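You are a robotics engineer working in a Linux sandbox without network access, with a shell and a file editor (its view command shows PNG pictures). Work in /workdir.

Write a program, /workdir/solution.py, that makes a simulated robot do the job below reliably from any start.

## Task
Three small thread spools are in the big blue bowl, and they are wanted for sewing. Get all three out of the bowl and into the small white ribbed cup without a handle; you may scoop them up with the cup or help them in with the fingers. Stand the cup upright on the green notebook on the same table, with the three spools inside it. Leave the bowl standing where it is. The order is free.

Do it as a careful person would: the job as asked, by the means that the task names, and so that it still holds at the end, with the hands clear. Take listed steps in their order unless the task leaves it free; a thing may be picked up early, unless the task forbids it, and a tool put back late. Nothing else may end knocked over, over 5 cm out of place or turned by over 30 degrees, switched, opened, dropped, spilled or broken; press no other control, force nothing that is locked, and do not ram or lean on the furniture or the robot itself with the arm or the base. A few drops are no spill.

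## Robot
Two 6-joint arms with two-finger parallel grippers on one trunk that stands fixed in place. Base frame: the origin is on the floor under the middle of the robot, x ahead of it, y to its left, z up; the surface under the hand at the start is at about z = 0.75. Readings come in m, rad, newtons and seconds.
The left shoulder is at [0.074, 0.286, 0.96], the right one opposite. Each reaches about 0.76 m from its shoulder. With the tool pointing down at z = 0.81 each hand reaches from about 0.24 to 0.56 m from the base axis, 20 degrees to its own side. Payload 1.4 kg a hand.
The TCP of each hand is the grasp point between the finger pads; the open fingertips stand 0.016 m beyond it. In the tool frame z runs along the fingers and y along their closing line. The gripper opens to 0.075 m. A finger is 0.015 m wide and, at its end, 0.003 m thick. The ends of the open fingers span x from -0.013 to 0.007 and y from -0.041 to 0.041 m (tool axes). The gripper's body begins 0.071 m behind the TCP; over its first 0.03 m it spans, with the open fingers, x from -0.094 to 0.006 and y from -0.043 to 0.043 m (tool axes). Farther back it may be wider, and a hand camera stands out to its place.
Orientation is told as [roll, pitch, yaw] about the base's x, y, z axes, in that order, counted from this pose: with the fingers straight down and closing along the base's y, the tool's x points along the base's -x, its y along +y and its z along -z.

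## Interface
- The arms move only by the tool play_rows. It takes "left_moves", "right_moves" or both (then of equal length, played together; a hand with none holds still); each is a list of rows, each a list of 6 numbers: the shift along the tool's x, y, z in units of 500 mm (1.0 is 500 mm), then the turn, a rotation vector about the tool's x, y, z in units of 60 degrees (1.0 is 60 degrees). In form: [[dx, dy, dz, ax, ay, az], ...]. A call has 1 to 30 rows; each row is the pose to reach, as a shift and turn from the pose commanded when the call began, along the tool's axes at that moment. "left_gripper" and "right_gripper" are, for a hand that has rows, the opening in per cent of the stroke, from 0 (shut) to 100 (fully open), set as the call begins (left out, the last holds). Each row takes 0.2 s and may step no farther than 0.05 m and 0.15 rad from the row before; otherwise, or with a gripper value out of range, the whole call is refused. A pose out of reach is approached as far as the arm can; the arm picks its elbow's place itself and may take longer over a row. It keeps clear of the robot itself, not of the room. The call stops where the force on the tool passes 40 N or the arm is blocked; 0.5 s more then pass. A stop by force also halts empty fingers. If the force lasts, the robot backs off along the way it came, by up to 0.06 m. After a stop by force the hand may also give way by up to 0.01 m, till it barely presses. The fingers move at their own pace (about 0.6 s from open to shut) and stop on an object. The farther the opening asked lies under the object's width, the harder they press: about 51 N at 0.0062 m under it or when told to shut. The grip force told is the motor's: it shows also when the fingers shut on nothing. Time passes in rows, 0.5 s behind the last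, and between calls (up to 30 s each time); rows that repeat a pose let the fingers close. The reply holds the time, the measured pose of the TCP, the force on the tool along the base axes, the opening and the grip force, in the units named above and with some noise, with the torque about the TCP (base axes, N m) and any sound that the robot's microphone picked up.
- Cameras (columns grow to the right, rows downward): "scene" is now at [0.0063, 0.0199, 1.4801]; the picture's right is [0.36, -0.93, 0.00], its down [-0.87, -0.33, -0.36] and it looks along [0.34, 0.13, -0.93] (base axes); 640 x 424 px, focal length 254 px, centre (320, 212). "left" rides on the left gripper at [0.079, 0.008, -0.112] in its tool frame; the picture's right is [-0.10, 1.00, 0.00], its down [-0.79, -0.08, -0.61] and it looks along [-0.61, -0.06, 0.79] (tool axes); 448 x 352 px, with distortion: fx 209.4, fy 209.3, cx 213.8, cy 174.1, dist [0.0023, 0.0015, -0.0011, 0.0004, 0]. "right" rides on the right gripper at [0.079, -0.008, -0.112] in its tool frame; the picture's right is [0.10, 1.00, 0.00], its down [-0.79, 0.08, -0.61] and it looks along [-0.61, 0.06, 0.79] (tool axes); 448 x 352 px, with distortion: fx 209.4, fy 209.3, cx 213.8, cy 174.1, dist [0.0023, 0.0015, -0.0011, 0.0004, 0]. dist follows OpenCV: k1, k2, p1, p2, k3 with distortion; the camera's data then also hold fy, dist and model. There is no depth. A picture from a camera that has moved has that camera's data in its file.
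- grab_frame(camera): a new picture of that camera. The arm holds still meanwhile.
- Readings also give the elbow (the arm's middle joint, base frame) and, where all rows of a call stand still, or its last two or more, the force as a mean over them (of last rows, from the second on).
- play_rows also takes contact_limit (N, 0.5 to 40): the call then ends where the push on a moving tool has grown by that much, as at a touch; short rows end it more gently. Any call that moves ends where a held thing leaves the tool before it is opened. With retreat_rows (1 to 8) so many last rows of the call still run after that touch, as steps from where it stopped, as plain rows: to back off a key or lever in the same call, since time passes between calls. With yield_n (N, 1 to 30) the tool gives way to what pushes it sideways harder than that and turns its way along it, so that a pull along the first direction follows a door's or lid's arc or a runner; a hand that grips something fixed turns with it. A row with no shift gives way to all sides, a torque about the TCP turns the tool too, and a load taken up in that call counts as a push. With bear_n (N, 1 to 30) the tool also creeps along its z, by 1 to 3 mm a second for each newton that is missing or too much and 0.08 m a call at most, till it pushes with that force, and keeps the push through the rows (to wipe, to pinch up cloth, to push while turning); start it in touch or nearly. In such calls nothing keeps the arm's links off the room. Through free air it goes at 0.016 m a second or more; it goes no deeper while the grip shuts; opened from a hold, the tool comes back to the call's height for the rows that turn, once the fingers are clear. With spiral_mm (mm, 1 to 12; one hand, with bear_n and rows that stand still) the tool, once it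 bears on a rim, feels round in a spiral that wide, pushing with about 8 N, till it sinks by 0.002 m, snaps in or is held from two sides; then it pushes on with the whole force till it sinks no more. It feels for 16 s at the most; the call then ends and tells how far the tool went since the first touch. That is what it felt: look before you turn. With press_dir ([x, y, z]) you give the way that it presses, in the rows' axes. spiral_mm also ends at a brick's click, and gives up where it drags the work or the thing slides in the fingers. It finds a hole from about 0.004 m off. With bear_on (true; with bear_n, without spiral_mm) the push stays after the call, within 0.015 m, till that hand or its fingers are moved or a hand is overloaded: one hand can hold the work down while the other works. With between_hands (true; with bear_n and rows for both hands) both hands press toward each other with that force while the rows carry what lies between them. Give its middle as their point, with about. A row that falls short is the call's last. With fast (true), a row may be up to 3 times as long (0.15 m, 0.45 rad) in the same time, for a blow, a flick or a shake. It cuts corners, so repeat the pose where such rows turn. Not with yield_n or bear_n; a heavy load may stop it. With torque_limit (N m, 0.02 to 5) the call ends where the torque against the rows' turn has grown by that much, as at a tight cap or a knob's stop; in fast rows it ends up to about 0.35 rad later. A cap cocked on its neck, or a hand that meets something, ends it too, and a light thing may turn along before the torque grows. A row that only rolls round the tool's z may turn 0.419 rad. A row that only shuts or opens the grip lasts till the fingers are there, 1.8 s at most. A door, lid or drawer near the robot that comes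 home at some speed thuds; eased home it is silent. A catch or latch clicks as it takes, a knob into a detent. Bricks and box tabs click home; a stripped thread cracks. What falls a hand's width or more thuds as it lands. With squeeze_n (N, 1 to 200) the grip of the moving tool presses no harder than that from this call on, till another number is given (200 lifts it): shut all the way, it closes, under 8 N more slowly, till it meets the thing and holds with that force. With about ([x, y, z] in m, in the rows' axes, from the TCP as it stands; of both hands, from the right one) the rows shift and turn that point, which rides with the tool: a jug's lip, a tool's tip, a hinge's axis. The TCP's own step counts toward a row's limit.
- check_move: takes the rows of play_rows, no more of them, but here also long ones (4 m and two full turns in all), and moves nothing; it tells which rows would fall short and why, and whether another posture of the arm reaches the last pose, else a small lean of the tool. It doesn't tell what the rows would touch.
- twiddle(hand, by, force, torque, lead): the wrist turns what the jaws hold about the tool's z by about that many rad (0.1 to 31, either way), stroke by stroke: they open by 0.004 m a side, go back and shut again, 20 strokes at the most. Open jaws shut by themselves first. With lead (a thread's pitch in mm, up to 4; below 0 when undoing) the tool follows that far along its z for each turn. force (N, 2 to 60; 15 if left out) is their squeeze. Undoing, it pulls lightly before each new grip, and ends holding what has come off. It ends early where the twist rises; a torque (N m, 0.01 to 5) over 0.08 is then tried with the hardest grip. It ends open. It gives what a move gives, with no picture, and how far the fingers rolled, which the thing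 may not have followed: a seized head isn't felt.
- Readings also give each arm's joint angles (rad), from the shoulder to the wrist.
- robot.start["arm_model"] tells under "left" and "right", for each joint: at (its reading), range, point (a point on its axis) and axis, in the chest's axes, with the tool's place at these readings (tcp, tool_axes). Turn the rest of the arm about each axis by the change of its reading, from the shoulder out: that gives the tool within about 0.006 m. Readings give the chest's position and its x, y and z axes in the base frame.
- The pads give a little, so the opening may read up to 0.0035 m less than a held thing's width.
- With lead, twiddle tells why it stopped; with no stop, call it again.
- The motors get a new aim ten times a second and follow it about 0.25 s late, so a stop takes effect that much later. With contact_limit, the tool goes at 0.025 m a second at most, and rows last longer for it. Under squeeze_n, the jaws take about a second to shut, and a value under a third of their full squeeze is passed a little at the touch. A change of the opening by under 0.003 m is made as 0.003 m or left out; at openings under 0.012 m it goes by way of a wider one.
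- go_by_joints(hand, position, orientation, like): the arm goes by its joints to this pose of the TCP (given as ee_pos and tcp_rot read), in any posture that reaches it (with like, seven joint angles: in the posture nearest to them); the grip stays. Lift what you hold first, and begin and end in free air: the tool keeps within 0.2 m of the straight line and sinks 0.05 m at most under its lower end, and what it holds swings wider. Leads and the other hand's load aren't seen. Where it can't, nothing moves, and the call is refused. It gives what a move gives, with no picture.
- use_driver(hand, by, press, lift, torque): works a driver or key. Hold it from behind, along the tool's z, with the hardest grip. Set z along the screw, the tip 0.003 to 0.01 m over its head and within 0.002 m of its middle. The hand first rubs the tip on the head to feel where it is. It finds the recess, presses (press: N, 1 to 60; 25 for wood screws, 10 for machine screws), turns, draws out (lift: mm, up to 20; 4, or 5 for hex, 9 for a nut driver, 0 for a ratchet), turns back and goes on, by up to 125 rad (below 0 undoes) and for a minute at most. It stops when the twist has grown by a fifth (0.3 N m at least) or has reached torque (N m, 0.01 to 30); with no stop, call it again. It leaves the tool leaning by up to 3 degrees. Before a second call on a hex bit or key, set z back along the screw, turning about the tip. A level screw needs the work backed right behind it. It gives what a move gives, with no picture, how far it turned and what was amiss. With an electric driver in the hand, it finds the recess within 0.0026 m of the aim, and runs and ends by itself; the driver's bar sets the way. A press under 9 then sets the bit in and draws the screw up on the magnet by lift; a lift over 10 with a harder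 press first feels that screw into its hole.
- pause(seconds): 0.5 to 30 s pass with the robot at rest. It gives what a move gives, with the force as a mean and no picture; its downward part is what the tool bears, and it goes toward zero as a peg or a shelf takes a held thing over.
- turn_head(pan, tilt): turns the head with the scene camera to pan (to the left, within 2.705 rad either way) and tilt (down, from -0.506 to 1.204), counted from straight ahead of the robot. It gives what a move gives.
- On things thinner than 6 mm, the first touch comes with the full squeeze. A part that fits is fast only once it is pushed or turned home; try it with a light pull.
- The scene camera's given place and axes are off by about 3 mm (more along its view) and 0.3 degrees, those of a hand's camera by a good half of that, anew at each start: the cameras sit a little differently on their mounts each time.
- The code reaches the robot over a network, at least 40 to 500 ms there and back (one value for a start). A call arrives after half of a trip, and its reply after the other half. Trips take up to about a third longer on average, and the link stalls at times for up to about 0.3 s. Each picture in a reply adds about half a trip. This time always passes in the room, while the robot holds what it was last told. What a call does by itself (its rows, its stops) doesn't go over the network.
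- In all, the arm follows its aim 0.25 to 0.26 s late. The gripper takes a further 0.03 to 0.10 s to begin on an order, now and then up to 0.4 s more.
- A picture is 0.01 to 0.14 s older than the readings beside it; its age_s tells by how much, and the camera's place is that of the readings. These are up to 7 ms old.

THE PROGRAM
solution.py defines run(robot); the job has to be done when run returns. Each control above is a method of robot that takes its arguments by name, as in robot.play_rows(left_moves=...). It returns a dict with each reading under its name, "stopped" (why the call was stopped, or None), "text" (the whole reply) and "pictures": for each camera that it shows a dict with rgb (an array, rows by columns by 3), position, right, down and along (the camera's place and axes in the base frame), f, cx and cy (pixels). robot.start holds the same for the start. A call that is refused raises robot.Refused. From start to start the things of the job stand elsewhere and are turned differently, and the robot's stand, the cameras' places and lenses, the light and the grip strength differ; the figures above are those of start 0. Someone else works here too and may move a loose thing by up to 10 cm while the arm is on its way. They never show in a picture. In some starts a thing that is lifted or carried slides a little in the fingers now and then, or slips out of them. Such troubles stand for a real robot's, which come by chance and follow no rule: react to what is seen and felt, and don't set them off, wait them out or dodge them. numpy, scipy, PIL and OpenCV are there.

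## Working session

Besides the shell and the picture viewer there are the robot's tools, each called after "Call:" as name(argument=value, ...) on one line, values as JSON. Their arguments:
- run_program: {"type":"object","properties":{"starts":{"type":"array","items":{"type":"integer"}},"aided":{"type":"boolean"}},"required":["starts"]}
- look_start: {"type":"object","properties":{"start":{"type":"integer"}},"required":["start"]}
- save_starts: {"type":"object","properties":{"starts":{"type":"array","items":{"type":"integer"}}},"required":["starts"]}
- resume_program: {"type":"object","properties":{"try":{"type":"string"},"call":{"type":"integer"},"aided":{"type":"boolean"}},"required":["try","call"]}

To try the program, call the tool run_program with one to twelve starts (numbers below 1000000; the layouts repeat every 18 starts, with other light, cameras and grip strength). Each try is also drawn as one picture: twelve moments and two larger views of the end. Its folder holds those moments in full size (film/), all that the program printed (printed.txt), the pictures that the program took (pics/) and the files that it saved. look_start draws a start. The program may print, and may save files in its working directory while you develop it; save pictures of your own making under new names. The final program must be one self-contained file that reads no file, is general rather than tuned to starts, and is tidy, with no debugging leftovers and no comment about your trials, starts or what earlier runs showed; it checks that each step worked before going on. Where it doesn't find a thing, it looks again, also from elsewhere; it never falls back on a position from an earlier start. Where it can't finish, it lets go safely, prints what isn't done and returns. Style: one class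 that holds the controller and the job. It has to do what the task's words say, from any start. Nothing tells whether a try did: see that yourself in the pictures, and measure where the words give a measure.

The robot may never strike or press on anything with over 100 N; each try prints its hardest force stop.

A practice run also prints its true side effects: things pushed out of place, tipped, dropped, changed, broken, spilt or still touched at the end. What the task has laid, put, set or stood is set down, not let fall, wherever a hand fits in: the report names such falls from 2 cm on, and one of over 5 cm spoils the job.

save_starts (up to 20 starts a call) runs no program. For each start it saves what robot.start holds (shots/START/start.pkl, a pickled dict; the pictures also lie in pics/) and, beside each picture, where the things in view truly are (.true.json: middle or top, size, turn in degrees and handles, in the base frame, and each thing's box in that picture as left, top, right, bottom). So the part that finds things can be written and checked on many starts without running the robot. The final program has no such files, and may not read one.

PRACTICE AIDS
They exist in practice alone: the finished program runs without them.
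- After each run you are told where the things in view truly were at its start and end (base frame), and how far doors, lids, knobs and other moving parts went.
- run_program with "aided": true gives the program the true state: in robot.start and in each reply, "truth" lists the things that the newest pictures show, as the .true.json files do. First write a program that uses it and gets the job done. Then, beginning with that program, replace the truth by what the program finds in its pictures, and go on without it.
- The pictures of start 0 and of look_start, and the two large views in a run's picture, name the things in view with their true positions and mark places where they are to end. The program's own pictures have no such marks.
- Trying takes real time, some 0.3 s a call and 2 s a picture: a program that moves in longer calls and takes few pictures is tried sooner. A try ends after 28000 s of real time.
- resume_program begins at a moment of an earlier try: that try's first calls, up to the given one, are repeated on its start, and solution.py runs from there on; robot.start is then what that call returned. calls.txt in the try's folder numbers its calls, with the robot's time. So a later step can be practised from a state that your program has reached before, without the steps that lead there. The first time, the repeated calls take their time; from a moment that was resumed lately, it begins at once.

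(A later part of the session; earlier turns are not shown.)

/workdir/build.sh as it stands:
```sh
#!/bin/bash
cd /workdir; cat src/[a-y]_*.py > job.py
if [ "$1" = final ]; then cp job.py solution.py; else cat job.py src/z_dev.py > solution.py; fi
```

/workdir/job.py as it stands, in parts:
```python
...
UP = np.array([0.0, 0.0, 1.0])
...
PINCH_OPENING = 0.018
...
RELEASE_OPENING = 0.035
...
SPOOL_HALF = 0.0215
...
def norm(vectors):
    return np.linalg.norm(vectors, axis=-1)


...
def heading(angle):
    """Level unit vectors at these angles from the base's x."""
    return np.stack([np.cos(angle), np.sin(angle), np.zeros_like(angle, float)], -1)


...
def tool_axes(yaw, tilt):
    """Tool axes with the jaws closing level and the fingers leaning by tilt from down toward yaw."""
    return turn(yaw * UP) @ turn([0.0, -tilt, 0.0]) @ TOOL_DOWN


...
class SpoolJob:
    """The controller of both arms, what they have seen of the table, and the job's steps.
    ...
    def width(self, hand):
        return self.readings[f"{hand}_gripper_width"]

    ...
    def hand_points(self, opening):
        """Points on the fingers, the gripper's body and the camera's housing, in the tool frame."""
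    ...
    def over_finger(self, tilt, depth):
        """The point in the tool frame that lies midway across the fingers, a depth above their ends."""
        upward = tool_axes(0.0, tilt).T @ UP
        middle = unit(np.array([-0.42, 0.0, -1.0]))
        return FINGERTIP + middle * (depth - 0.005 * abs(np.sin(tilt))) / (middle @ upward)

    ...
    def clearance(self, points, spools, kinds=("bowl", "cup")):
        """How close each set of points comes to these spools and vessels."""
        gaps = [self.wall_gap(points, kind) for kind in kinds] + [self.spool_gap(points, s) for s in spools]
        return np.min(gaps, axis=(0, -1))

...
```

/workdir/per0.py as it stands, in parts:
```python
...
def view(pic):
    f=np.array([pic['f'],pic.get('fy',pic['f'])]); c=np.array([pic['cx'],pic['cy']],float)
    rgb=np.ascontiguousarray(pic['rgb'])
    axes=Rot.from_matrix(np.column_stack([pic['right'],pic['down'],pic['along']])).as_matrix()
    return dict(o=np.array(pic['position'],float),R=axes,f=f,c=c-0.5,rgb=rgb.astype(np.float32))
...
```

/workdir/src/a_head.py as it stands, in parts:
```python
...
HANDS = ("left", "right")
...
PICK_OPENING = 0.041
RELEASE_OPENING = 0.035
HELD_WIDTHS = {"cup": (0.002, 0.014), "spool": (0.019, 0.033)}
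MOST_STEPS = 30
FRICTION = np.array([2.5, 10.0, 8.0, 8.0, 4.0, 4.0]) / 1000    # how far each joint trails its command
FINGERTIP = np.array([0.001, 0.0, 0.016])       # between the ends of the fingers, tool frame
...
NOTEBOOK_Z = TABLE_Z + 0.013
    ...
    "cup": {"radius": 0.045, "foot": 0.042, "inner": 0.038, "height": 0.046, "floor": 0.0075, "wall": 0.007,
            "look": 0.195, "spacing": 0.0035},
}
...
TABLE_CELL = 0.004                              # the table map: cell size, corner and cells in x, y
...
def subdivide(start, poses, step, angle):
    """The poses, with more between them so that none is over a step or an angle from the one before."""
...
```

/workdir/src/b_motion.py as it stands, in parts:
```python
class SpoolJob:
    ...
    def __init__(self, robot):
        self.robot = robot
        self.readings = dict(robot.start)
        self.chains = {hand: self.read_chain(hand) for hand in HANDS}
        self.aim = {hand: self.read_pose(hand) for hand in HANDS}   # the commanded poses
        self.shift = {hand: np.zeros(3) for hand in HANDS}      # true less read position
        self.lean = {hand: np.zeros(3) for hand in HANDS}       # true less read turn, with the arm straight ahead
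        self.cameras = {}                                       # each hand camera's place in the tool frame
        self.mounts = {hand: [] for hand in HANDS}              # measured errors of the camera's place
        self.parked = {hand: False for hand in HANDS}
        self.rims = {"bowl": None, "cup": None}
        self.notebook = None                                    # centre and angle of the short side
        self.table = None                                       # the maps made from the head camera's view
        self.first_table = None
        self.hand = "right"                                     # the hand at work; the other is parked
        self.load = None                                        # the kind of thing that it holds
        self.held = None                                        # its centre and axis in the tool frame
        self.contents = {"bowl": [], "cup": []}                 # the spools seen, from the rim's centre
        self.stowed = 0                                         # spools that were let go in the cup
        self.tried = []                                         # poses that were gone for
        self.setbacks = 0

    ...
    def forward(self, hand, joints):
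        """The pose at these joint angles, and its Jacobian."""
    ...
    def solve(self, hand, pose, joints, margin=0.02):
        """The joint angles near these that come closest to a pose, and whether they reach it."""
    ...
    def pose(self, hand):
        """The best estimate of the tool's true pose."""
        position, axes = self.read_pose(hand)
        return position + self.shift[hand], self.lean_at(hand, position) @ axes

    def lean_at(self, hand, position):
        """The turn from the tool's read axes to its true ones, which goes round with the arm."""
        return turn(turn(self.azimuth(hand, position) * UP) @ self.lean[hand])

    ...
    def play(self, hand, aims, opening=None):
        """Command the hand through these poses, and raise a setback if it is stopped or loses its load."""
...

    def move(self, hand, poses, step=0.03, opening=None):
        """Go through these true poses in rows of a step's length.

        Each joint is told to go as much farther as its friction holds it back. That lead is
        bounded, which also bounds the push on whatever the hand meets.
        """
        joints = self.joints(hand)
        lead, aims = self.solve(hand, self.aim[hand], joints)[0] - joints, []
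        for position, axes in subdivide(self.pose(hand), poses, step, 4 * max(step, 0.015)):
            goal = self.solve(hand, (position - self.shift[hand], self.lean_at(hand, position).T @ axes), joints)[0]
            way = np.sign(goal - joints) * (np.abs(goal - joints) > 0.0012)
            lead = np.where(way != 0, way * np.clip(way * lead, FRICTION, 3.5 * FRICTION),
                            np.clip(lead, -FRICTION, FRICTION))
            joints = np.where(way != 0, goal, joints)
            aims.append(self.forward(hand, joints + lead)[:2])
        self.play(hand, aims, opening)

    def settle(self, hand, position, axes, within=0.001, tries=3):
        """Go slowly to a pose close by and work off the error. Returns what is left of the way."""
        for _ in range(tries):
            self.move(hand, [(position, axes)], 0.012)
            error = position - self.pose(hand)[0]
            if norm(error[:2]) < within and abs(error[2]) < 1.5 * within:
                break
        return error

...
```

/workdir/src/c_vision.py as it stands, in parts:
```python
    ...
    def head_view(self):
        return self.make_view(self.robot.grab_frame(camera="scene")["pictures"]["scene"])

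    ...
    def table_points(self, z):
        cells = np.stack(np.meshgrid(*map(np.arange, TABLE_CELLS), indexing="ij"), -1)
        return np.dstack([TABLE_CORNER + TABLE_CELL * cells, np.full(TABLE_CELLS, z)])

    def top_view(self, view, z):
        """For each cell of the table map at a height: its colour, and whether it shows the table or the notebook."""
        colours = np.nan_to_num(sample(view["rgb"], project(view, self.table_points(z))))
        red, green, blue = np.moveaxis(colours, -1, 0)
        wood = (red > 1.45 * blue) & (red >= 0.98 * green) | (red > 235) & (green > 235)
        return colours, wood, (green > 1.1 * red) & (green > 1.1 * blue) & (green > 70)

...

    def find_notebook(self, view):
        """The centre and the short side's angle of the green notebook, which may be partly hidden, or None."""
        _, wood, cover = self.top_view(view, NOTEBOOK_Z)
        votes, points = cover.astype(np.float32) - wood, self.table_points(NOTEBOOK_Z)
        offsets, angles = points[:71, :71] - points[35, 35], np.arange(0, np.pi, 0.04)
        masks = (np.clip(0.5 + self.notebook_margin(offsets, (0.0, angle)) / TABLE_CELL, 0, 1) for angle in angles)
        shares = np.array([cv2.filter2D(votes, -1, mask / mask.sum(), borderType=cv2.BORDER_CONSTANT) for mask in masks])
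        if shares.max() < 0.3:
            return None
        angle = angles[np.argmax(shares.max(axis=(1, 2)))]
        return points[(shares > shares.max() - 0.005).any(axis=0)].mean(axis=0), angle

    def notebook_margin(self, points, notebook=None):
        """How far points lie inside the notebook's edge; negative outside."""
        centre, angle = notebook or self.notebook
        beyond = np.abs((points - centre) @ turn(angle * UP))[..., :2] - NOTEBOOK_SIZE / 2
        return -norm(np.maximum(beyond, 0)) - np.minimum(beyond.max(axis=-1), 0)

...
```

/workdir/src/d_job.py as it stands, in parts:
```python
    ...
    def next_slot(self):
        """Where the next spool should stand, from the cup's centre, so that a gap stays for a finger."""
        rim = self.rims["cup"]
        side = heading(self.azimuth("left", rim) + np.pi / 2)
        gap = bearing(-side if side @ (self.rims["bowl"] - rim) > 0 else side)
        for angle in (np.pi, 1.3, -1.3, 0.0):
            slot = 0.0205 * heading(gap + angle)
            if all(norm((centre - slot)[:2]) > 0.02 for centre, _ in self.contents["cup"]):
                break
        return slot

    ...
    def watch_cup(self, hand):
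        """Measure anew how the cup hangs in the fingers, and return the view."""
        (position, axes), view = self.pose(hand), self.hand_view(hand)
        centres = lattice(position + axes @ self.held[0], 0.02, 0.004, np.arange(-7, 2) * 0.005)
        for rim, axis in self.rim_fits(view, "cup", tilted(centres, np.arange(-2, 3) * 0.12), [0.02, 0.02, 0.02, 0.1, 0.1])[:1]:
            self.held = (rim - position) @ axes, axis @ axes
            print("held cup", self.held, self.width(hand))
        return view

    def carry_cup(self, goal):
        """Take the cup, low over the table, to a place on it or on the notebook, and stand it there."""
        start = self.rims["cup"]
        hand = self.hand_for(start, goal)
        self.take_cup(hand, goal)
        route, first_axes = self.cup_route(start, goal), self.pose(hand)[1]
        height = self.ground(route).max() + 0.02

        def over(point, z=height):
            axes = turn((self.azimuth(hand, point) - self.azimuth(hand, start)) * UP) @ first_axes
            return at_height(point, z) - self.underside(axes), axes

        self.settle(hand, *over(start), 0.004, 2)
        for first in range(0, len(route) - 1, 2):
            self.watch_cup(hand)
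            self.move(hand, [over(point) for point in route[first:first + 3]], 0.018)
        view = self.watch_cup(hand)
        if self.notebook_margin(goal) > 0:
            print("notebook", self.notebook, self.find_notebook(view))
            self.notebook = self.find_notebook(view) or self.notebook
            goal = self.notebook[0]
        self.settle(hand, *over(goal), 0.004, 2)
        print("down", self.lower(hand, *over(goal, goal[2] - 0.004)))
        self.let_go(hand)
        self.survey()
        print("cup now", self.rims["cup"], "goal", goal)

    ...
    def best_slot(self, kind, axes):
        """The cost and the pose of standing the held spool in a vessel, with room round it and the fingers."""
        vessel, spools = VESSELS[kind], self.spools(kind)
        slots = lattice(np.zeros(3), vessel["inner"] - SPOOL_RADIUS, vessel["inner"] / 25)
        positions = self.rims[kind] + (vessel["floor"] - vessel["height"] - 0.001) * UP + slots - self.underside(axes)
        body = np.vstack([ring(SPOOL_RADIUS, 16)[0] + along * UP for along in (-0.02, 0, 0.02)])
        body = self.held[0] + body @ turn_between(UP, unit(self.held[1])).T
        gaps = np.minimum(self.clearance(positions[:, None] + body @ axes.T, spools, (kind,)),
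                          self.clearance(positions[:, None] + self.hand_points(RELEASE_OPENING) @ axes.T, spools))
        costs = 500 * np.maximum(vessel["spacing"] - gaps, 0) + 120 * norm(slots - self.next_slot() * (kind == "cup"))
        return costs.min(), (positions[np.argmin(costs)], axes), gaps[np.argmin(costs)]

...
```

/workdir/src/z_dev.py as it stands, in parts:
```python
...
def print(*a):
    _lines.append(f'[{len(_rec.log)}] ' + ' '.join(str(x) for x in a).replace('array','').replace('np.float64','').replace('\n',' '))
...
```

Call:
run_program(starts=[0,1,5], aided=true)

```text
start 0: the program ran to its end; ended at 282 s after 313 calls; force stops 0; side effects: none; picture: runs/008_start0/film.png
truly, at the start (base frame, m): thread spool middle [0.52, -0.08, 0.775], turned 90.0 degrees; sorting dish middle [0.417, -0.238, 0.773], turned 96.0 degrees; thread spool middle [0.52, -0.02, 0.775], turned 90.0 degrees; thread spool middle [0.47, -0.05, 0.775], turned 90.0 degrees; notebook middle [0.427, 0.272, 0.756], turned 79.0 degrees; washing bowl middle [0.5, -0.05, 0.781], turned 90.0 degrees; rubber roller middle [0.634, 0.084, 0.762], turned 98.0 degrees; roller drum middle [0.625, 0.15, 0.766], turned to 0.6 degrees (shut 0.0, open 360.0); felt pen cap middle [0.681, -0.315, 0.888], turned -141.0 degrees; felt pen cap middle [0.681, -0.334, 0.894], turned -91.0 degrees
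truly, at the end (base frame, m): thread spool middle [0.52, -0.08, 0.775], turned 90.0 degrees; sorting dish middle [0.417, -0.238, 0.773], turned 96.0 degrees; thread spool middle [0.52, -0.02, 0.775], turned 90.0 degrees; thread spool middle [0.47, -0.05, 0.775], turned 90.0 degrees; notebook middle [0.427, 0.272, 0.756], turned 79.0 degrees; washing bowl middle [0.5, -0.05, 0.781], turned 90.0 degrees; gel pen cap middle [0.692, -0.297, 0.882], turned 172.0 degrees; felt pen cap middle [0.681, -0.315, 0.888], turned -141.0 degrees; ballpoint pen cap middle [0.706, -0.287, 0.876], turned 127.0 degrees; felt pen cap middle [0.681, -0.334, 0.894], turned -91.0 degrees; gel pen middle [0.698, -0.302, 0.824], turned 172.0 degrees; felt pen middle [0.69, -0.316, 0.827], turned -141.0 degrees; felt pen cap middle [0.692, -0.351, 0.886], turned -41.0 degrees; ballpoint pen middle [0.709, -0.294, 0.821], turned 127.0 degrees; pencil middle [0.724, -0.289, 0.84], turned 80.0 degrees; felt pen middle [0.69, -0.331, 0.83], turned -91.0 degrees
truly, parts that move: roller drum turns from 0 (shut) to 360 (open) degrees: 0.6 at the start, 0.6 to 0.6 on the way, 0.6 at the end

start 1: the program ran to its end; ended at 295 s after 313 calls; force stops 0; side effects: none; picture: runs/008_start1/film.png
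truly, at the start (base frame, m): thread spool middle [0.57, -0.08, 0.775], turned 90.0 degrees; sorting dish middle [0.593, -0.321, 0.773], turned 141.0 degrees; thread spool middle [0.57, -0.02, 0.775], turned 90.0 degrees; thread spool middle [0.52, -0.05, 0.775], turned 90.0 degrees; notebook middle [0.465, 0.27, 0.756], turned -141.0 degrees; washing bowl middle [0.55, -0.05, 0.781], turned 90.0 degrees; roller drum middle [0.675, 0.15, 0.766], turned to 0.6 degrees (shut 0.0, open 360.0); rubber roller middle [0.684, 0.084, 0.762], turned 98.0 degrees; felt pen cap middle [0.732, -0.315, 0.888], turned -141.0 degrees; felt pen cap middle [0.731, -0.333, 0.894], turned -91.0 degrees; gel pen cap middle [0.742, -0.297, 0.882], turned 172.0 degrees
truly, at the end (base frame, m): thread spool middle [0.57, -0.08, 0.775], turned 90.0 degrees; sorting dish middle [0.593, -0.321, 0.773], turned 141.0 degrees; thread spool middle [0.57, -0.02, 0.775], turned 90.0 degrees; thread spool middle [0.52, -0.05, 0.775], turned 90.0 degrees; notebook middle [0.465, 0.27, 0.756], turned -141.0 degrees; washing bowl middle [0.55, -0.05, 0.781], turned 90.0 degrees; rubber roller middle [0.684, 0.084, 0.762], turned 98.0 degrees; roller drum middle [0.675, 0.15, 0.766], turned to 0.6 degrees (shut 0.0, open 360.0); lamp cut-out middle [0.776, -0.075, 0.75], its own corners [[0.786, -0.102, 0.75], [0.789, -0.071, 0.75], [0.758, -0.064, 0.75], [0.771, -0.1, 0.75]], 100% lying open; envelope cut-out middle [0.785, 0.005, 0.75], its own corners [[0.798, -0.023, 0.75], [0.805, 0.029, 0.751], [0.772, 0.034, 0.751], [0.765, -0.019, 0.75]], 100% lying open; gel pen cap middle [0.742, -0.297, 0.882], turned 172.0 degrees; ballpoint pen cap middle [0.756, -0.287, 0.876], turned 128.0 degrees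; felt pen cap middle [0.732, -0.315, 0.888], turned -141.0 degrees; plant cut-out middle [0.799, 0.065, 0.75], its own corners [[0.82, 0.066, 0.75], [0.816, 0.077, 0.75], [0.783, 0.074, 0.751], [0.791, 0.048, 0.75]], 100% lying open; felt pen cap middle [0.731, -0.333, 0.894], turned -91.0 degrees; ballpoint pen middle [0.76, -0.294, 0.821], turned 128.0 degrees
truly, parts that move: roller drum turns from 0 (shut) to 360 (open) degrees: 0.6 at the start, 0.6 to 0.6 on the way, 0.6 at the end

start 5: the program ran to its end; ended at 336 s after 313 calls; force stops 0; side effects: none; picture: runs/008_start5/film.png
truly, at the start (base frame, m): thread spool middle [0.52, -0.08, 0.775], turned 90.0 degrees; sorting dish middle [0.438, -0.339, 0.773], turned 133.0 degrees; thread spool middle [0.52, -0.02, 0.775], turned 90.0 degrees; thread spool middle [0.47, -0.05, 0.775], turned 90.0 degrees; notebook middle [0.424, 0.325, 0.756], turned 35.0 degrees; washing bowl middle [0.5, -0.05, 0.781], turned 90.0 degrees; roller drum middle [0.625, 0.15, 0.766], turned to 0.6 degrees (shut 0.0, open 360.0); felt pen cap middle [0.681, -0.315, 0.888], turned -141.0 degrees; felt pen cap middle [0.681, -0.334, 0.894], turned -91.0 degrees; rubber roller middle [0.634, 0.084, 0.762], turned 98.0 degrees; gel pen cap middle [0.692, -0.297, 0.882], turned 172.0 degrees; felt pen cap middle [0.692, -0.351, 0.886], turned -41.0 degrees; ballpoint pen cap middle [0.706, -0.287, 0.876], turned 127.0 degrees; felt pen middle [0.69, -0.316, 0.827], turned -141.0 degrees; felt pen middle [0.69, -0.331, 0.83], turned -91.0 degrees; gel pen middle [0.698, -0.302, 0.824], turned 172.0 degrees
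truly, at the end (base frame, m): thread spool middle [0.52, -0.08, 0.775], turned 90.0 degrees; sorting dish middle [0.438, -0.339, 0.773], turned 133.0 degrees; thread spool middle [0.52, -0.02, 0.775], turned 90.0 degrees; thread spool middle [0.47, -0.05, 0.775], turned 90.0 degrees; notebook middle [0.424, 0.325, 0.756], turned 35.0 degrees; felt pen cap middle [0.681, -0.315, 0.888], turned -141.0 degrees; gel pen cap middle [0.692, -0.297, 0.882], turned 172.0 degrees; felt pen cap middle [0.681, -0.334, 0.894], turned -91.0 degrees; ballpoint pen cap middle [0.706, -0.287, 0.876], turned 127.0 degrees; felt pen cap middle [0.692, -0.351, 0.886], turned -41.0 degrees; felt pen middle [0.69, -0.316, 0.827], turned -141.0 degrees; felt pen middle [0.69, -0.331, 0.83], turned -91.0 degrees; gel pen middle [0.698, -0.302, 0.824], turned 172.0 degrees; permanent marker cap middle [0.72, -0.324, 0.877], turned 90.0 degrees; ballpoint pen middle [0.709, -0.294, 0.821], turned 127.0 degrees; washing bowl middle [0.5, -0.05, 0.781], turned 90.0 degrees
truly, parts that move: roller drum turns from 0 (shut) to 360 (open) degrees: 0.6 at the start, 0.6 to 0.6 on the way, 0.6 at the end
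```

```bash
cd /workdir && cat > /tmp/fr3.py <<'EOF'
import pickle,numpy as np,sys
np.set_printoptions(precision=1,suppress=True,linewidth=200)
D=sum((pickle.load(open(f'runs/{run}/fr.pkl','rb')) for run in sys.argv[1:]),[])
for mode in sorted({d[0] for d in D}):
  for sel in ((0,1,2),(3,)):
    E=1000*np.array([d[2] for d in D if d[0]==mode and d[1] in sel]); xy=np.hypot(E[...,0],E[...,1])
    print(mode,sel,len(E),'xy',*[np.percentile(xy[:,t],[50,90,100]) for t in range(3)],'z',*[np.percentile(abs(E[:,t,2]),[50,90,100]) for t in range(3)],'best',np.percentile(xy.min(1),[50,90,100]))
EOF
python3 /tmp/fr3.py 008_start0 008_start1 008_start5
```

```text
0 (0, 1, 2) 54 xy [0.9 1.5 3. ] [0.9 1.7 2.8] [0.6 1.4 2.6] z [0.7 2.  2.7] [0.5 1.3 2.5] [0.7 1.6 3. ] best [0.5 0.9 1.4]
0 (3,) 18 xy [1.2 2.  2.6] [0.8 1.2 2.5] [0.8 1.4 1.6] z [0.9 1.7 2.9] [0.8 1.9 2.7] [0.5 2.1 4. ] best [0.6 0.9 1.4]
1 (0, 1, 2) 54 xy [1.6 2.7 4.9] [1.3 2.9 4.5] [1.  2.4 3.7] z [ 1.1  4.  29.4] [ 1.1  5.1 26.4] [ 0.9  4.6 28.1] best [0.6 1.4 1.9]
1 (3,) 18 xy [0.8 1.6 2.6] [1.5 2.7 2.9] [1.5 2.7 2.8] z [1.1 2.7 3.4] [2.3 3.7 6. ] [1.1 2.6 5.8] best [0.6 1.  2.1]
2 (0, 1, 2) 54 xy [1.2 1.9 3.2] [0.7 1.5 4.8] [0.9 1.6 2.7] z [0.5 2.1 6.5] [0.6 1.7 7.9] [0.4 1.9 4.7] best [0.6 1.  2.7]
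2 (3,) 18 xy [0.8 1.5 2.1] [0.9 1.7 2. ] [1.  1.6 2.7] z [0.7 2.3 3.7] [1.2 3.6 4.9] [0.8 3.  4.1] best [0.7 1.1 1.6]
3 (0, 1, 2) 54 xy [0.8 1.5 3.3] [0.7 1.5 3.8] [0.7 1.1 2.6] z [0.7 2.6 4.5] [0.8 2.3 5. ] [0.7 1.9 3.1] best [0.5 0.8 1.3]
3 (3,) 18 xy [0.6 1.4 1.6] [0.5 1.  1.6] [0.7 1.1 1.2] z [0.6 1.8 3.3] [0.6 2.  2.8] [0.8 1.6 2.3] best [0.4 0.5 0.7]
```

```bash
cd /workdir && python3 - <<'EOF'
import re
p='src/b_motion.py'; s=open(p).read()
a=s.index('    def move(self'); b=s.index('    def settle(')
s=s[:a]+'''    def move(self, hand, poses, step=0.03, opening=None):
        """Go through these true poses in rows of a step's length.

        Each joint is told to go as much farther as its friction and its sag hold it back. That
        lead is bounded, which also bounds the push on whatever the hand meets.
        """
        joints, aims = self.joints(hand), []
        for position, axes in subdivide(self.pose(hand), poses, step, 4 * max(step, 0.015)):
            as_read = position - self.shift[hand], self.lean_at(hand, position).T @ axes
            before, joints = joints, self.solve(hand, as_read, joints)[0]
            lead = FRICTION * np.clip((joints - before) / 0.004, -1, 1) + self.sag[hand]
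            aims.append(self.forward(hand, joints + lead)[:2])
        self.play(hand, aims, opening)
        short = np.clip(joints - self.joints(hand), -0.006, 0.006)
        self.sag[hand] = np.clip(self.sag[hand] + 0.25 * short, -0.015, 0.015)

'''+s[b:]
s=s.replace('''        self.shift = {hand''','''        self.sag = {hand: np.zeros(6) for hand in HANDS}        # how far the joints rest from their command
        self.shift = {hand''')
open(p,'w').write(s)
p='src/a_head.py'; s=open(p).read()
s=s.replace("FRICTION = np.array([2.5, 10.0, 8.0, 8.0, 4.0, 4.0]) / 1000  ","FRICTION = np.array([3.0, 13.0, 7.0, 4.0, 2.6, 4.3]) / 1000  ")
open(p,'w').write(s)
EOF
./build.sh; grep -h -E "slot|pinch|inspect cup|loading" runs/006_start{3,4}/notes.txt | cut -c1-260
```

```text
[6] inspect cup []
[8] loading place [ 0.352 -0.032  0.75 ] cup [ 0.4841 -0.2858  0.796 ] False
[10] inspect cup []
[10] pinch [-0.0073  0.0398 -0.0139] gap 0.14220433806770325 0.9412918096788774
[44] inspect cup []
[46] loading place [ 0.352 -0.032  0.75 ] cup [ 0.3609 -0.0526  0.796 ] True
[63] slot [ 0.0152  0.0122 -0.0395] gap 0.003787612860333272 0.1459320277304183 held (array([0.0025, 0.    , 0.0219]), array([-0.3002,  0.    , -0.9539]))
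[88] inspect cup [(array([ 0.0178,  0.0111, -0.017 ]), array([ 0., -0.,  1.]))]
[90] loading place [ 0.352 -0.032  0.75 ] cup [ 0.3609 -0.0526  0.796 ] True
[108] slot [-0.003  -0.0137 -0.0395] gap 0.0034019774521906235 1.8544377639103822 held (array([0.0018, 0.    , 0.0184]), array([-0.3893,  0.    , -0.9211]))
[124] slot [-0.0024 -0.0024 -0.06  ] gap 0.012017315072942689 0.5129535608177063 held (array([0.0018, 0.    , 0.0184]), array([-0.3893,  0.    , -0.9211]))
[163] inspect cup [(array([ 0.018 ,  0.0116, -0.017 ]), array([ 0., -0.,  1.]))]
[169] inspect cup [(array([ 0.0175,  0.0109, -0.017 ]), array([-0., -0.,  1.]))]
[171] loading place [ 0.352 -0.032  0.75 ] cup [ 0.3609 -0.0526  0.796 ] True
[188] slot [ 0.0046 -0.0182 -0.0395] gap 0.0024694820034390414 1.429997226277437 held (array([ 0.0035, -0.    ,  0.0249]), array([-0.3653, -0.    , -0.9309]))
[212] inspect cup [(array([ 0.0042, -0.0202, -0.017 ]), array([ 0., -0.,  1.])), (array([ 0.0175,  0.0112, -0.017 ]), array([ 0., -0.,  1.]))]
[214] loading place [ 0.352 -0.032  0.75 ] cup [ 0.3609 -0.0526  0.796 ] True
[226] slot [-0.0122  0.0061 -0.0395] gap 0.0025544856190522092 1.7335218611976042 held (array([ 0.0037, -0.    ,  0.0218]), array([-0.5095,  0.    , -0.8605]))
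[252] inspect cup [(array([ 0.004 , -0.0205, -0.017 ]), array([ 0., -0.,  1.])), (array([-0.0162,  0.01  , -0.0136]), array([ 0.1081, -0.3179,  0.942 ])), (array([ 0.0177,  0.0112, -0.017 ]), array([-0.,  0.,  1.]))]
[256] inspect cup [(array([-0.0138,  0.0054, -0.017 ]), array([-0.,  0.,  1.])), (array([ 0.022 ,  0.0079, -0.0135]), array([-0.2612,  0.1883,  0.9467])), (array([ 0.0033, -0.0199, -0.017 ]), array([ 0., -0.,  1.]))]
[256] pinch [-0.0338 -0.022   0.0021] gap 0.0032228482398021525 2.4538894100749538
[287] inspect cup [(array([-0.0115, -0.0098, -0.017 ]), array([-0., -0.,  1.])), (array([ 0.0039,  0.0237, -0.0135]), array([-0.2543, -0.2355,  0.938 ])), (array([ 0.0189, -0.0086, -0.017 ]), array([ 0., -0.,  1.]))]
[6] inspect cup []
[8] loading place [ 0.336 -0.024  0.75 ] cup [ 0.5086 -0.3239  0.796 ] False
[10] inspect cup []
[10] pinch [-0.0038  0.0403 -0.0139] gap 0.07195544229103808 1.0657296183088105
[44] inspect cup []
[46] loading place [ 0.336 -0.024  0.75 ] cup [ 0.3384 -0.0265  0.796 ] True
[58] slot [ 0.0152  0.0137 -0.0395] gap 0.003558553170830639 0.0649254237261809 held (array([-0.0002,  0.    ,  0.0218]), array([-0.2823,  0.    , -0.9593]))
[85] inspect cup [(array([ 0.0162,  0.0133, -0.017 ]), array([-0., -0.,  1.]))]
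[87] loading place [ 0.336 -0.024  0.75 ] cup [ 0.3384 -0.0265  0.796 ] True
[99] slot [ 0.003  -0.0152 -0.0395] gap 0.003434171387839571 1.0992129637762706 held (array([0.0029, 0.    , 0.0215]), array([-0.3042, -0.    , -0.9526]))
[113] slot [-0.0024  0.0024 -0.06  ] gap 0.011917410799996838 0.7923419848711709 held (array([0.0029, 0.    , 0.0215]), array([-0.3042, -0.    , -0.9526]))
[147] inspect cup [(array([ 0.0163,  0.0133, -0.017 ]), array([-0., -0.,  1.]))]
[149] loading place [ 0.336 -0.024  0.75 ] cup [ 0.3384 -0.0264  0.796 ] True
[165] slot [-0.0046 -0.0122 -0.0395] gap 0.003499629661047081 1.9959640862365893 held (array([0.0002, 0.    , 0.0207]), array([-0.3129, -0.    , -0.9493]))
[179] slot [-0.0024  0.0024 -0.06  ] gap 0.012213111626220729 0.8994511067296456 held (array([0.0002, 0.    , 0.0207]), array([-0.3129, -0.    , -0.9493]))
[211] inspect cup [(array([ 0.016 ,  0.0131, -0.017 ]), array([-0.,  0.,  1.]))]
[213] loading place [ 0.336 -0.024  0.75 ] cup [ 0.3385 -0.0263  0.796 ] True
[224] slot [-0.0046 -0.0106 -0.0395] gap 0.003668856627089769 1.9799000420228214 held (array([0.0014, 0.    , 0.0223]), array([-0.2845,  0.    , -0.9587]))
[248] inspect cup [(array([-0.0053, -0.0106, -0.017 ]), array([ 0., -0.,  1.])), (array([ 0.0155,  0.0136, -0.017 ]), array([-0., -0.,  1.]))]
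[250] loading place [ 0.336 -0.024  0.75 ] cup [ 0.3385 -0.0263  0.796 ] True
[260] slot [-0.0182  0.0152 -0.0395] gap 0.0002783201071918434 2.643897463249824 held (array([0.0017, 0.    , 0.0221]), array([-0.3103, -0.    , -0.9506]))
[284] inspect cup [(array([-0.0055, -0.0106, -0.017 ]), array([ 0., -0.,  1.])), (array([ 0.0159,  0.0131, -0.017 ]), array([-0., -0.,  1.])), (array([-0.0155,  0.018 , -0.017 ]), array([-0., -0.,  1.]))]
[288] inspect cup [(array([-0.015 ,  0.0172, -0.017 ]), array([0., 0., 1.])), (array([ 0.0166,  0.0129, -0.017 ]), array([-0., -0.,  1.])), (array([-0.0045, -0.0115, -0.017 ]), array([ 0., -0.,  1.]))]
[288] pinch [-0.0377 -0.0146 -0.0059] gap 0.0024611259325270727 2.117770839840272
[321] inspect cup [(array([-0.0228,  0.003 , -0.017 ]), array([-0., -0.,  1.])), (array([ 0.0046, -0.0117, -0.017 ]), array([-0., -0.,  1.])), (array([ 0.0042,  0.0211, -0.017 ]), array([-0.,  0.,  1.]))]
```

```bash
cd /workdir && cat > /tmp/slot.py <<'EOF'
import pickle,numpy as np,sys
sys.path.insert(0,'/workdir')
from job import *
np.set_printoptions(precision=1,suppress=True,linewidth=200)
class R: pass
r=R(); r.start=pickle.load(open('shots/0/start.pkl','rb')); j=SpoolJob(r)
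j.rims={'cup':np.array([0,0,0.796]),'bowl':np.array([1,0,0.813])}; j.load='spool'
fl=0.796-0.046+0.0075
def S(p): return (np.array([p[0],p[1],fl+SPOOL_HALF]),UP)
def place(p,others,tilt,opening=RELEASE_OPENING,depth=0.013):
    G=[]
    for yaw in np.arange(0,2*np.pi,0.1):
        axes=tool_axes(yaw,tilt); pos=S(p)[0]+0.0185*UP-axes@j.over_finger(tilt,depth)
        pts=pos+j.hand_points(opening)@axes.T
        G.append(j.clearance(pts,[S(o) for o in others],('cup',)))
    G=np.array(G); n=len(G)//2
    return 1000*G.max(), 1000*np.min([np.max(np.roll(G,k)[:n]) for k in range(len(G))])
def pinch(ps,tilt=.35):
    out=[]
    for depth in (0.031,0.027,0.023,0.015):
        G=[]
        for yaw in np.arange(0,2*np.pi,0.05):
            axes=tool_axes(yaw,tilt); pos=j.rims['cup']+0.04*axes[:,1]-axes@j.over_finger(tilt,depth)
            G.append(j.clearance(pos+j.hand_points(PINCH_OPENING)@axes.T,[S(o) for o in ps],('bowl',)))
        out.append(1000*max(G))
    return np.array(out)
P=lambda r,a:(r*heading(np.array(a)))[:2]
for r0,r1,a in ((.0205,.0205,1.047),(.0205,.0205,1.15),(.0205,.0205,1.3),(.0205,.019,1.15),(.0205,.018,1.15),(.019,.019,1.15),(.018,.018,1.047),(.022,.018,1.2),(.022,.02,1.3)):
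    A,B,C=P(r0,np.pi),P(r1,a),P(r1,-a)
    print(r0,r1,a,'body',round(1000*(norm(A-B)-.028),1),*[ (np.array(place(A,[],t)),np.array(place(B,[A],t)),np.array(place(C,[A,B],t)),np.array(place(A,[B,C],t))) for t in (.3,.5)],'pinch',pinch([A,B,C]))
EOF
python3 /tmp/slot.py | sed 's/array//g'
```

```text
0.0205 0.0205 1.047 body 7.5 (([3.5, 1.3]), ([3.4, 1.2]), ([3.5, 1.3]), ([3.5, 1.3])) (([3.8, 1.7]), ([3.7, 1.6]), ([3.6, 1.7]), ([3.5, 1.7])) pinch [-0.9 -0.6  0.7  2.8]
0.0205 0.0205 1.15 body 6.4 (([3.5, 1.3]), ([3.4, 1.2]), ([3.6, 1.2]), ([3.5, 1.3])) (([3.8, 1.7]), ([3.3, 1.6]), ([3.5, 1.6]), ([2.1, 1.7])) pinch [-0.7  1.3  1.5  4.4]
0.0205 0.0205 1.3 body 4.6 (([3.5, 1.3]), ([2.8, 0.8]), ([2.6, 0.7]), ([1.3, 0.6])) (([3.8, 1.7]), ([2.2, 1.2]), ([2.1, 1. ]), ([1.7, 0.7])) pinch [1.9 3.6 4.4 7.1]
0.0205 0.019 1.15 body 5.2 (([3.5, 1.3]), ([3.9, 2.3]), ([4.2, 2.4]), ([3.2, 1.3])) (([3.8, 1.7]), ([3.6, 1.8]), ([2.8, 1.6]), ([1.7, 1.6])) pinch [-0.2  1.4  1.6  4.7]
0.0205 0.018 1.15 body 4.3 (([3.5, 1.3]), ([4.2, 2.2]), ([3.2, 2. ]), ([2.8, 1.3])) (([3.8, 1.7]), ([3.6, 1.6]), ([3.4, 1.7]), ([1.7, 1.6])) pinch [0.2 1.9 2.  4.9]
0.019 0.019 1.15 body 3.9 (([4.6, 2.5]), ([3.4, 1.6]), ([3.6, 1.8]), ([2.5, 1.5])) (([4.8, 2.9]), ([3.1, 1.7]), ([2.8, 1.6]), ([2.9, 1.6])) pinch [-0.2  1.4  1.6  4.7]
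0.018 0.018 1.047 body 3.2 (([5.4, 3.2]), ([4.3, 2.2]), ([3.1, 2.1]), ([3.2, 2. ])) (([5.6, 3.5]), ([3.6, 1.9]), ([3.4, 1.6]), ([3.5, 1.6])) pinch [-0.7  0.4  0.9  3.4]
0.022 0.018 1.2 body 5.1 (([2.3, 0.2]), ([3.7, 1.9]), ([3.8, 2.2]), ([2.3, 0.2])) (([2.7, 0.6]), ([3.2, 1.8]), ([3.1, 1.9]), ([1.8, 0.6])) pinch [1.1 2.6 2.8 5.6]
0.022 0.02 1.3 body 5.5 (([2.3, 0.2]), ([3.2, 1.2]), ([3., 1.]), ([2.3, 0.2])) (([2.7, 0.6]), ([2.6, 1.5]), ([2.4, 1.4]), ([1.6, 0.6])) pinch [1.9 3.7 4.4 7.1]
```

```bash
cd /workdir && sed -i 's/opening=RELEASE_OPENING/opening=0.030/; s/for r0,r1,a in .*/for r0,r1,a in ((.0205,.0205,1.15),(.0205,.0205,1.22),(.0205,.0205,1.3),(.0205,.02,1.25)):/' /tmp/slot.py && python3 /tmp/slot.py | sed 's/array//g'; python3 -c "
import pickle; s=pickle.load(open('/workdir/shots/0/start.pkl','rb')); print(s['arm_model']['right']['range'])"
```

```text
0.0205 0.0205 1.15 body 6.4 (([5. , 2.7]), ([4.9, 2.6]), ([4.7, 2.6]), ([3.8, 2.7])) (([5.1, 3.1]), ([4.1, 2.2]), ([3.9, 2.2]), ([3.1, 2. ])) pinch [-0.7  1.3  1.5  4.4]
0.0205 0.0205 1.22 body 5.6 (([5. , 2.7]), ([4.1, 2.1]), ([4.1, 1.9]), ([2.7, 2. ])) (([5.1, 3.1]), ([3.5, 2.1]), ([3.4, 2.3]), ([3.1, 1.6])) pinch [0.3 2.7 2.8 5.6]
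0.0205 0.0205 1.3 body 4.6 (([5. , 2.7]), ([3.6, 1.7]), ([3.8, 2. ]), ([2.7, 0.8])) (([5.1, 3.1]), ([3. , 1.6]), ([3.2, 1.6]), ([3.1, 0.6])) pinch [1.9 3.6 4.4 7.1]
0.0205 0.02 1.25 body 4.8 (([5. , 2.7]), ([4.2, 2.2]), ([4.1, 2. ]), ([2.7, 1.7])) (([5.1, 3.1]), ([3.6, 1.8]), ([3.5, 1.9]), ([3.1, 1.5])) pinch [0.9 3.3 3.4 6.2]
[[-2.58309, 3.01942], [-1.53589, 2.05949], [0.0, 0.0], [0.03491, 3.05433], [-1.53589, 1.53589], [0.03491, 3.10669], [-2.05949, 2.05949]]
```

```bash
cd /workdir && python3 - <<'EOF'
p='src/a_head.py'; s=open(p).read()
s=s.replace("RELEASE_OPENING = 0.035\n","HOLD_OPENING = 0.03\n")
s=s.replace('"spacing": 0.0035}','"spacing": 0.003}')
open(p,'w').write(s)
p='src/d_job.py'; s=open(p).read()
s=s.replace("RELEASE_OPENING","HOLD_OPENING").replace("(np.pi, 1.3, -1.3, 0.0)","(np.pi, 1.25, -1.25, 0.0)").replace("+ 120 * norm(slots","+ 200 * norm(slots")
s=s.replace('''        """Measure anew how the cup hangs in the fingers, and return the view."""''','''        """Measure anew how the cup hangs in the fingers."""''')
s=s.replace('''            print("held cup", self.held, self.width(hand))
        return view
''','''            print("held cup", self.held, self.width(hand))
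''')
s=s.replace('''        view = self.watch_cup(hand)
        if self.notebook_margin(goal) > 0:
            print("notebook", self.notebook, self.find_notebook(view))
            self.notebook = self.find_notebook(view) or self.notebook
''','''        self.watch_cup(hand)
        if self.notebook_margin(goal) > 0:
            print("notebook", self.notebook)
            self.notebook = self.find_notebook(self.head_view(), self.notebook) or self.notebook
            print("notebook", self.notebook)
''')
open(p,'w').write(s)
p='src/c_vision.py'; s=open(p).read()
a=s.index('    def find_notebook('); b=s.index('    def notebook_margin(')
s=s[:a]+'''    def find_notebook(self, view, known=None):
        """The centre and the short side's angle of the green notebook, which may be partly hidden, or None.

        A known place is kept as long as it fits the view about as well as any.
        """
        _, wood, cover = self.top_view(view, NOTEBOOK_Z)
        votes, points = cover.astype(np.float32) - wood, self.table_points(NOTEBOOK_Z)
        offsets, angles = points[:71, :71] - points[35, 35], np.arange(0, np.pi, 0.04)
        masks = (np.clip(0.5 + self.notebook_margin(offsets, (0.0, angle)) / TABLE_CELL, 0, 1) for angle in angles)
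        shares = np.array([cv2.filter2D(votes, -1, mask / mask.sum(), borderType=cv2.BORDER_CONSTANT) for mask in masks])
        if known is not None:
            print("share", shares.max(), votes[self.notebook_margin(points, known) > 0].mean())
        if known is not None and votes[self.notebook_margin(points, known) > 0].mean() > shares.max() - 0.06:
            return known
        if shares.max() < 0.2:
            return None
        angle = angles[np.argmax(shares.max(axis=(1, 2)))]
        return points[(shares > shares.max() - 0.005).any(axis=0)].mean(axis=0), angle

'''+s[b:]
open(p,'w').write(s)
EOF
./build.sh; cat t_survey.py; python3 t_survey.py 006_start2 006_start3 006_start4 006_start6
```

```text
import pickle,sys,numpy as np,cv2,time
from replay import *
tiles=[]
for run in sys.argv[1:]:
    start,log=pickle.load(open(f'runs/{run}/log.pkl','rb')); r=R(); r.start=start; j=SpoolJob(r)
    for i,(n,kw,rep) in enumerate(log,1):
        if n!='grab_frame' or kw['camera']!='scene': continue
        tr={t['name']:np.array(t['centre']) for t in start.get('truth',[])+[t for q in log[:i] for t in q[2].get('truth',[])]}
        t=time.time(); v=j.make_view(dec(rep['pictures']['scene'])); ok=j.map_table(v); j.notebook=j.find_notebook(v)
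        for k in ('bowl','cup'): j.rims[k]=j.find_vessel(v,k)
        j.map_room(); pl=j.loading_place()
        if tr: print(run,i,(j.notebook[0]-tr['notebook'])[:2],round(j.notebook[1],2),(j.rims['bowl']-tr['washing bowl'])[:2],(j.rims['cup']-tr['sorting dish'])[:2],pl,round(time.time()-t,1))
        im=np.nan_to_num(sample(v['rgb'],project(v,j.table_points(TABLE_Z))))[...,::-1].astype(np.uint8).copy()
        P=j.table_points(TABLE_Z)
        im[(j.table['inside']>0)&(j.table['inside']<0.005)]=(0,255,0); im[np.abs(j.room(P))<0.002]=(255,0,0); im[np.abs(j.notebook_margin(P))<0.002]=(255,0,255)
        now, first = j.table, j.first_table
        change = norm(now["colours"] - first["colours"]) * ~(now["vessels"] | first["vessels"]) * (now["inside"] > 0)
        change = (blur(change, 2.5) - blur(change, 10.0)).ravel(); PP=P.reshape(-1,3)
        if now is not first: print('   ',[(PP[k,:2].round(3).tolist(),round(float(change[k]),1)) for k in peaks(PP,change,0.05,4)])
        for a,b in ((j.rims['cup'],pl),(pl,j.notebook[0])):
            for p in j.cup_route(a,b): cv2.circle(im,tuple(np.round((p[:2]-TABLE_CORNER)/TABLE_CELL).astype(int)[::-1].tolist()),2,(0,0,255),-1)
        im=cv2.resize(im[::-1,::-1][:,20:-20],None,fx=1.4,fy=1.4); cv2.putText(im,f'{run} {i}',(3,14),0,.5,(255,255,255),1); tiles.append(im)
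tiles+=[tiles[0]*0]*(-len(tiles)%3)
cv2.imwrite('/tmp/m.png',np.vstack([np.hstack(tiles[i:i+3]) for i in range(0,len(tiles),3)]))
006_start2 4 [-0.004  0.006] 2.84 [0.0002 0.0055] [-0.0002  0.0053] [ 0.408 -0.008  0.75 ] 1.1
006_start2 47 [-0.004  0.006] 2.84 [0.0002 0.0053] [0.001  0.0055] [0.408 0.    0.75 ] 0.9
    [([0.576, -0.388], 37.1), ([0.388, -0.08], 36.6), ([0.44, -0.088], 22.7), ([0.38, 0.032], 22.3)]
006_start2 177 [-0.004  0.006] 2.84 [0.0001 0.0052] [0.0014 0.0053] [ 0.408 -0.008  0.75 ] 1.0
    [([0.576, -0.388], 37.5), ([0.388, -0.08], 35.8), ([0.44, -0.088], 22.4), ([0.584, -0.276], 21.3)]
006_start2 213 [-0.004  0.006] 2.84 [0.0002 0.0052] [0.0012 0.0055] [0.408 0.    0.75 ] 0.9
    [([0.576, -0.388], 37.8), ([0.452, 0.028], 33.5), ([0.404, 0.044], 32.3), ([0.404, 0.144], 27.1)]
006_start2 217 [-0.004  0.006] 2.84 [0.0003 0.0052] [0.0012 0.0054] [ 0.408 -0.008  0.75 ] 1.1
    [([0.576, -0.388], 38.0), ([0.4, 0.048], 33.9), ([0.452, 0.028], 33.3), ([0.404, 0.144], 25.8)]
006_start2 253 [-0.004  0.006] 2.84 [0.0003 0.0053] [0.0017 0.0055] [ 0.408 -0.008  0.75 ] 1.0
    [([0.576, -0.388], 38.7), ([0.448, 0.2], 23.3), ([0.592, -0.272], 21.6), ([0.552, -0.308], 20.8)]
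006_start2 257 [-0.004  0.006] 2.84 [0.0003 0.0052] [0.0018 0.0054] [ 0.408 -0.008  0.75 ] 1.0
    [([0.576, -0.388], 38.3), ([0.448, 0.2], 23.2), ([0.588, -0.272], 21.4), ([0.552, -0.308], 20.5)]
006_start3 4 [-0.01  -0.002] 1.2 [-0.0109  0.0047] [-0.0111  0.0072] [ 0.36  -0.056  0.75 ] 1.1
006_start3 42 [-0.01  -0.002] 1.2 [-0.0109  0.0046] [-0.0091  0.0044] [ 0.36  -0.056  0.75 ] 1.0
    [([0.344, -0.116], 57.0), ([0.452, -0.344], 45.1), ([0.448, -0.084], 29.8), ([0.396, -0.124], 26.7)]
006_start3 161 [-0.01  -0.002] 1.2 [-0.0109  0.0046] [-0.0089  0.0044] [ 0.36  -0.056  0.75 ] 0.9
    [([0.344, -0.116], 57.4), ([0.452, -0.344], 44.8), ([0.448, -0.084], 30.9), ([0.496, -0.372], 26.2)]
006_start3 167 [-0.01  -0.002] 1.2 [-0.011   0.0045] [-0.009   0.0043] [ 0.36  -0.056  0.75 ] 1.0
    [([0.344, -0.116], 57.6), ([0.452, -0.344], 45.0), ([0.448, -0.084], 30.9), ([0.496, -0.372], 26.8)]
006_start3 254 [-0.01  -0.002] 1.2 [-0.0109  0.0045] [-0.009   0.0043] [ 0.36  -0.056  0.75 ] 1.0
    [([0.344, -0.116], 57.3), ([0.452, -0.344], 45.3), ([0.448, -0.084], 30.3), ([0.396, -0.124], 27.2)]
006_start3 285 [-0.01  -0.002] 1.2 [-0.011   0.0047] [-0.0075  0.0017] [ 0.36  -0.056  0.75 ] 1.0
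    [([0.372, 0.744], 104.6), ([0.452, -0.344], 46.3), ([0.344, 0.7], 41.8), ([0.372, 0.244], 39.3)]
006_start3 289 [-0.01  -0.002] 1.2 [-0.0111  0.0046] [-0.0076  0.0016] [ 0.36  -0.056  0.75 ] 1.0
    [([0.348, 0.708], 50.3), ([0.452, -0.344], 45.4), ([0.368, 0.244], 39.3), ([0.432, 0.288], 34.1)]
006_start4 4 [ 0.0037 -0.0033] 2.2 [ 0.005  -0.0027] [ 0.0056 -0.0031] [ 0.336 -0.024  0.75 ] 1.3
006_start4 42 [ 0.0037 -0.0033] 2.2 [ 0.005  -0.0027] [ 0.0062 -0.0027] [ 0.336 -0.024  0.75 ] 1.1
    [([0.328, -0.092], 42.6), ([0.476, -0.38], 41.5), ([0.288, -0.06], 29.5), ([0.512, -0.416], 24.2)]
006_start4 145 [ 0.0037 -0.0033] 2.2 [ 0.005  -0.0029] [ 0.0063 -0.0025] [ 0.336 -0.024  0.75 ] 1.1
    [([0.336, -0.096], 42.5), ([0.476, -0.38], 42.1), ([0.292, -0.068], 28.9), ([0.516, -0.412], 24.8)]
006_start4 209 [ 0.0037 -0.0033] 2.2 [ 0.005  -0.0028] [ 0.0064 -0.0023] [ 0.336 -0.024  0.75 ] 1.0
    [([0.328, -0.092], 42.4), ([0.476, -0.38], 41.8), ([0.288, -0.06], 28.5), ([0.516, -0.412], 24.9)]
006_start4 286 [ 0.0037 -0.0033] 2.2 [ 0.0051 -0.0028] [ 0.0063 -0.0025] [ 0.336 -0.024  0.75 ] 1.1
    [([0.336, -0.096], 43.5), ([0.476, -0.38], 41.6), ([0.292, -0.068], 28.9), ([0.516, -0.412], 24.7)]
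006_start4 319 [ 0.0037 -0.0033] 2.2 [ 0.005  -0.0029] [ 0.0072 -0.0038] [ 0.336 -0.024  0.75 ] 1.1
    [([0.476, -0.38], 42.0), ([0.388, 0.172], 33.9), ([0.512, -0.416], 25.4), ([0.34, 0.188], 22.3)]
006_start4 323 [ 0.0037 -0.0033] 2.2 [ 0.0051 -0.0029] [ 0.0071 -0.0038] [ 0.336 -0.024  0.75 ] 1.3
    [([0.472, -0.38], 43.0), ([0.388, 0.172], 32.3), ([0.512, -0.412], 28.6), ([0.448, -0.336], 21.9)]
006_start6 4 [0.011 0.003] 0.32 [0.0111 0.0033] [0.0121 0.0025] [ 0.424 -0.008  0.75 ] 1.0
006_start6 45 [0.011 0.003] 0.32 [0.011  0.0032] [0.0102 0.0028] [ 0.424 -0.008  0.75 ] 1.0
    [([0.384, -0.056], 35.1), ([0.504, -0.32], 34.0), ([0.428, -0.08], 27.8), ([0.384, 0.036], 22.0)]
006_start6 181 [0.011 0.003] 0.32 [0.0109 0.0034] [0.0107 0.0027] [ 0.424 -0.008  0.75 ] 0.9
    [([0.392, -0.06], 36.4), ([0.504, -0.32], 34.3), ([0.44, -0.076], 25.3), ([0.384, 0.036], 21.8)]
006_start6 218 [0.011 0.003] 0.32 [0.0112 0.0035] [0.0105 0.0026] [ 0.424 -0.008  0.75 ] 1.1
    [([0.508, -0.324], 35.4), ([0.516, -0.224], 24.9), ([0.496, 0.228], 20.9), ([0.548, -0.356], 19.7)]
006_start6 222 [0.011 0.003] 0.32 [0.0111 0.0035] [0.0106 0.0026] [ 0.424 -0.008  0.75 ] 1.0
    [([0.504, -0.32], 35.6), ([0.516, -0.224], 24.9), ([0.544, -0.352], 21.8), ([0.504, 0.224], 19.8)]
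```

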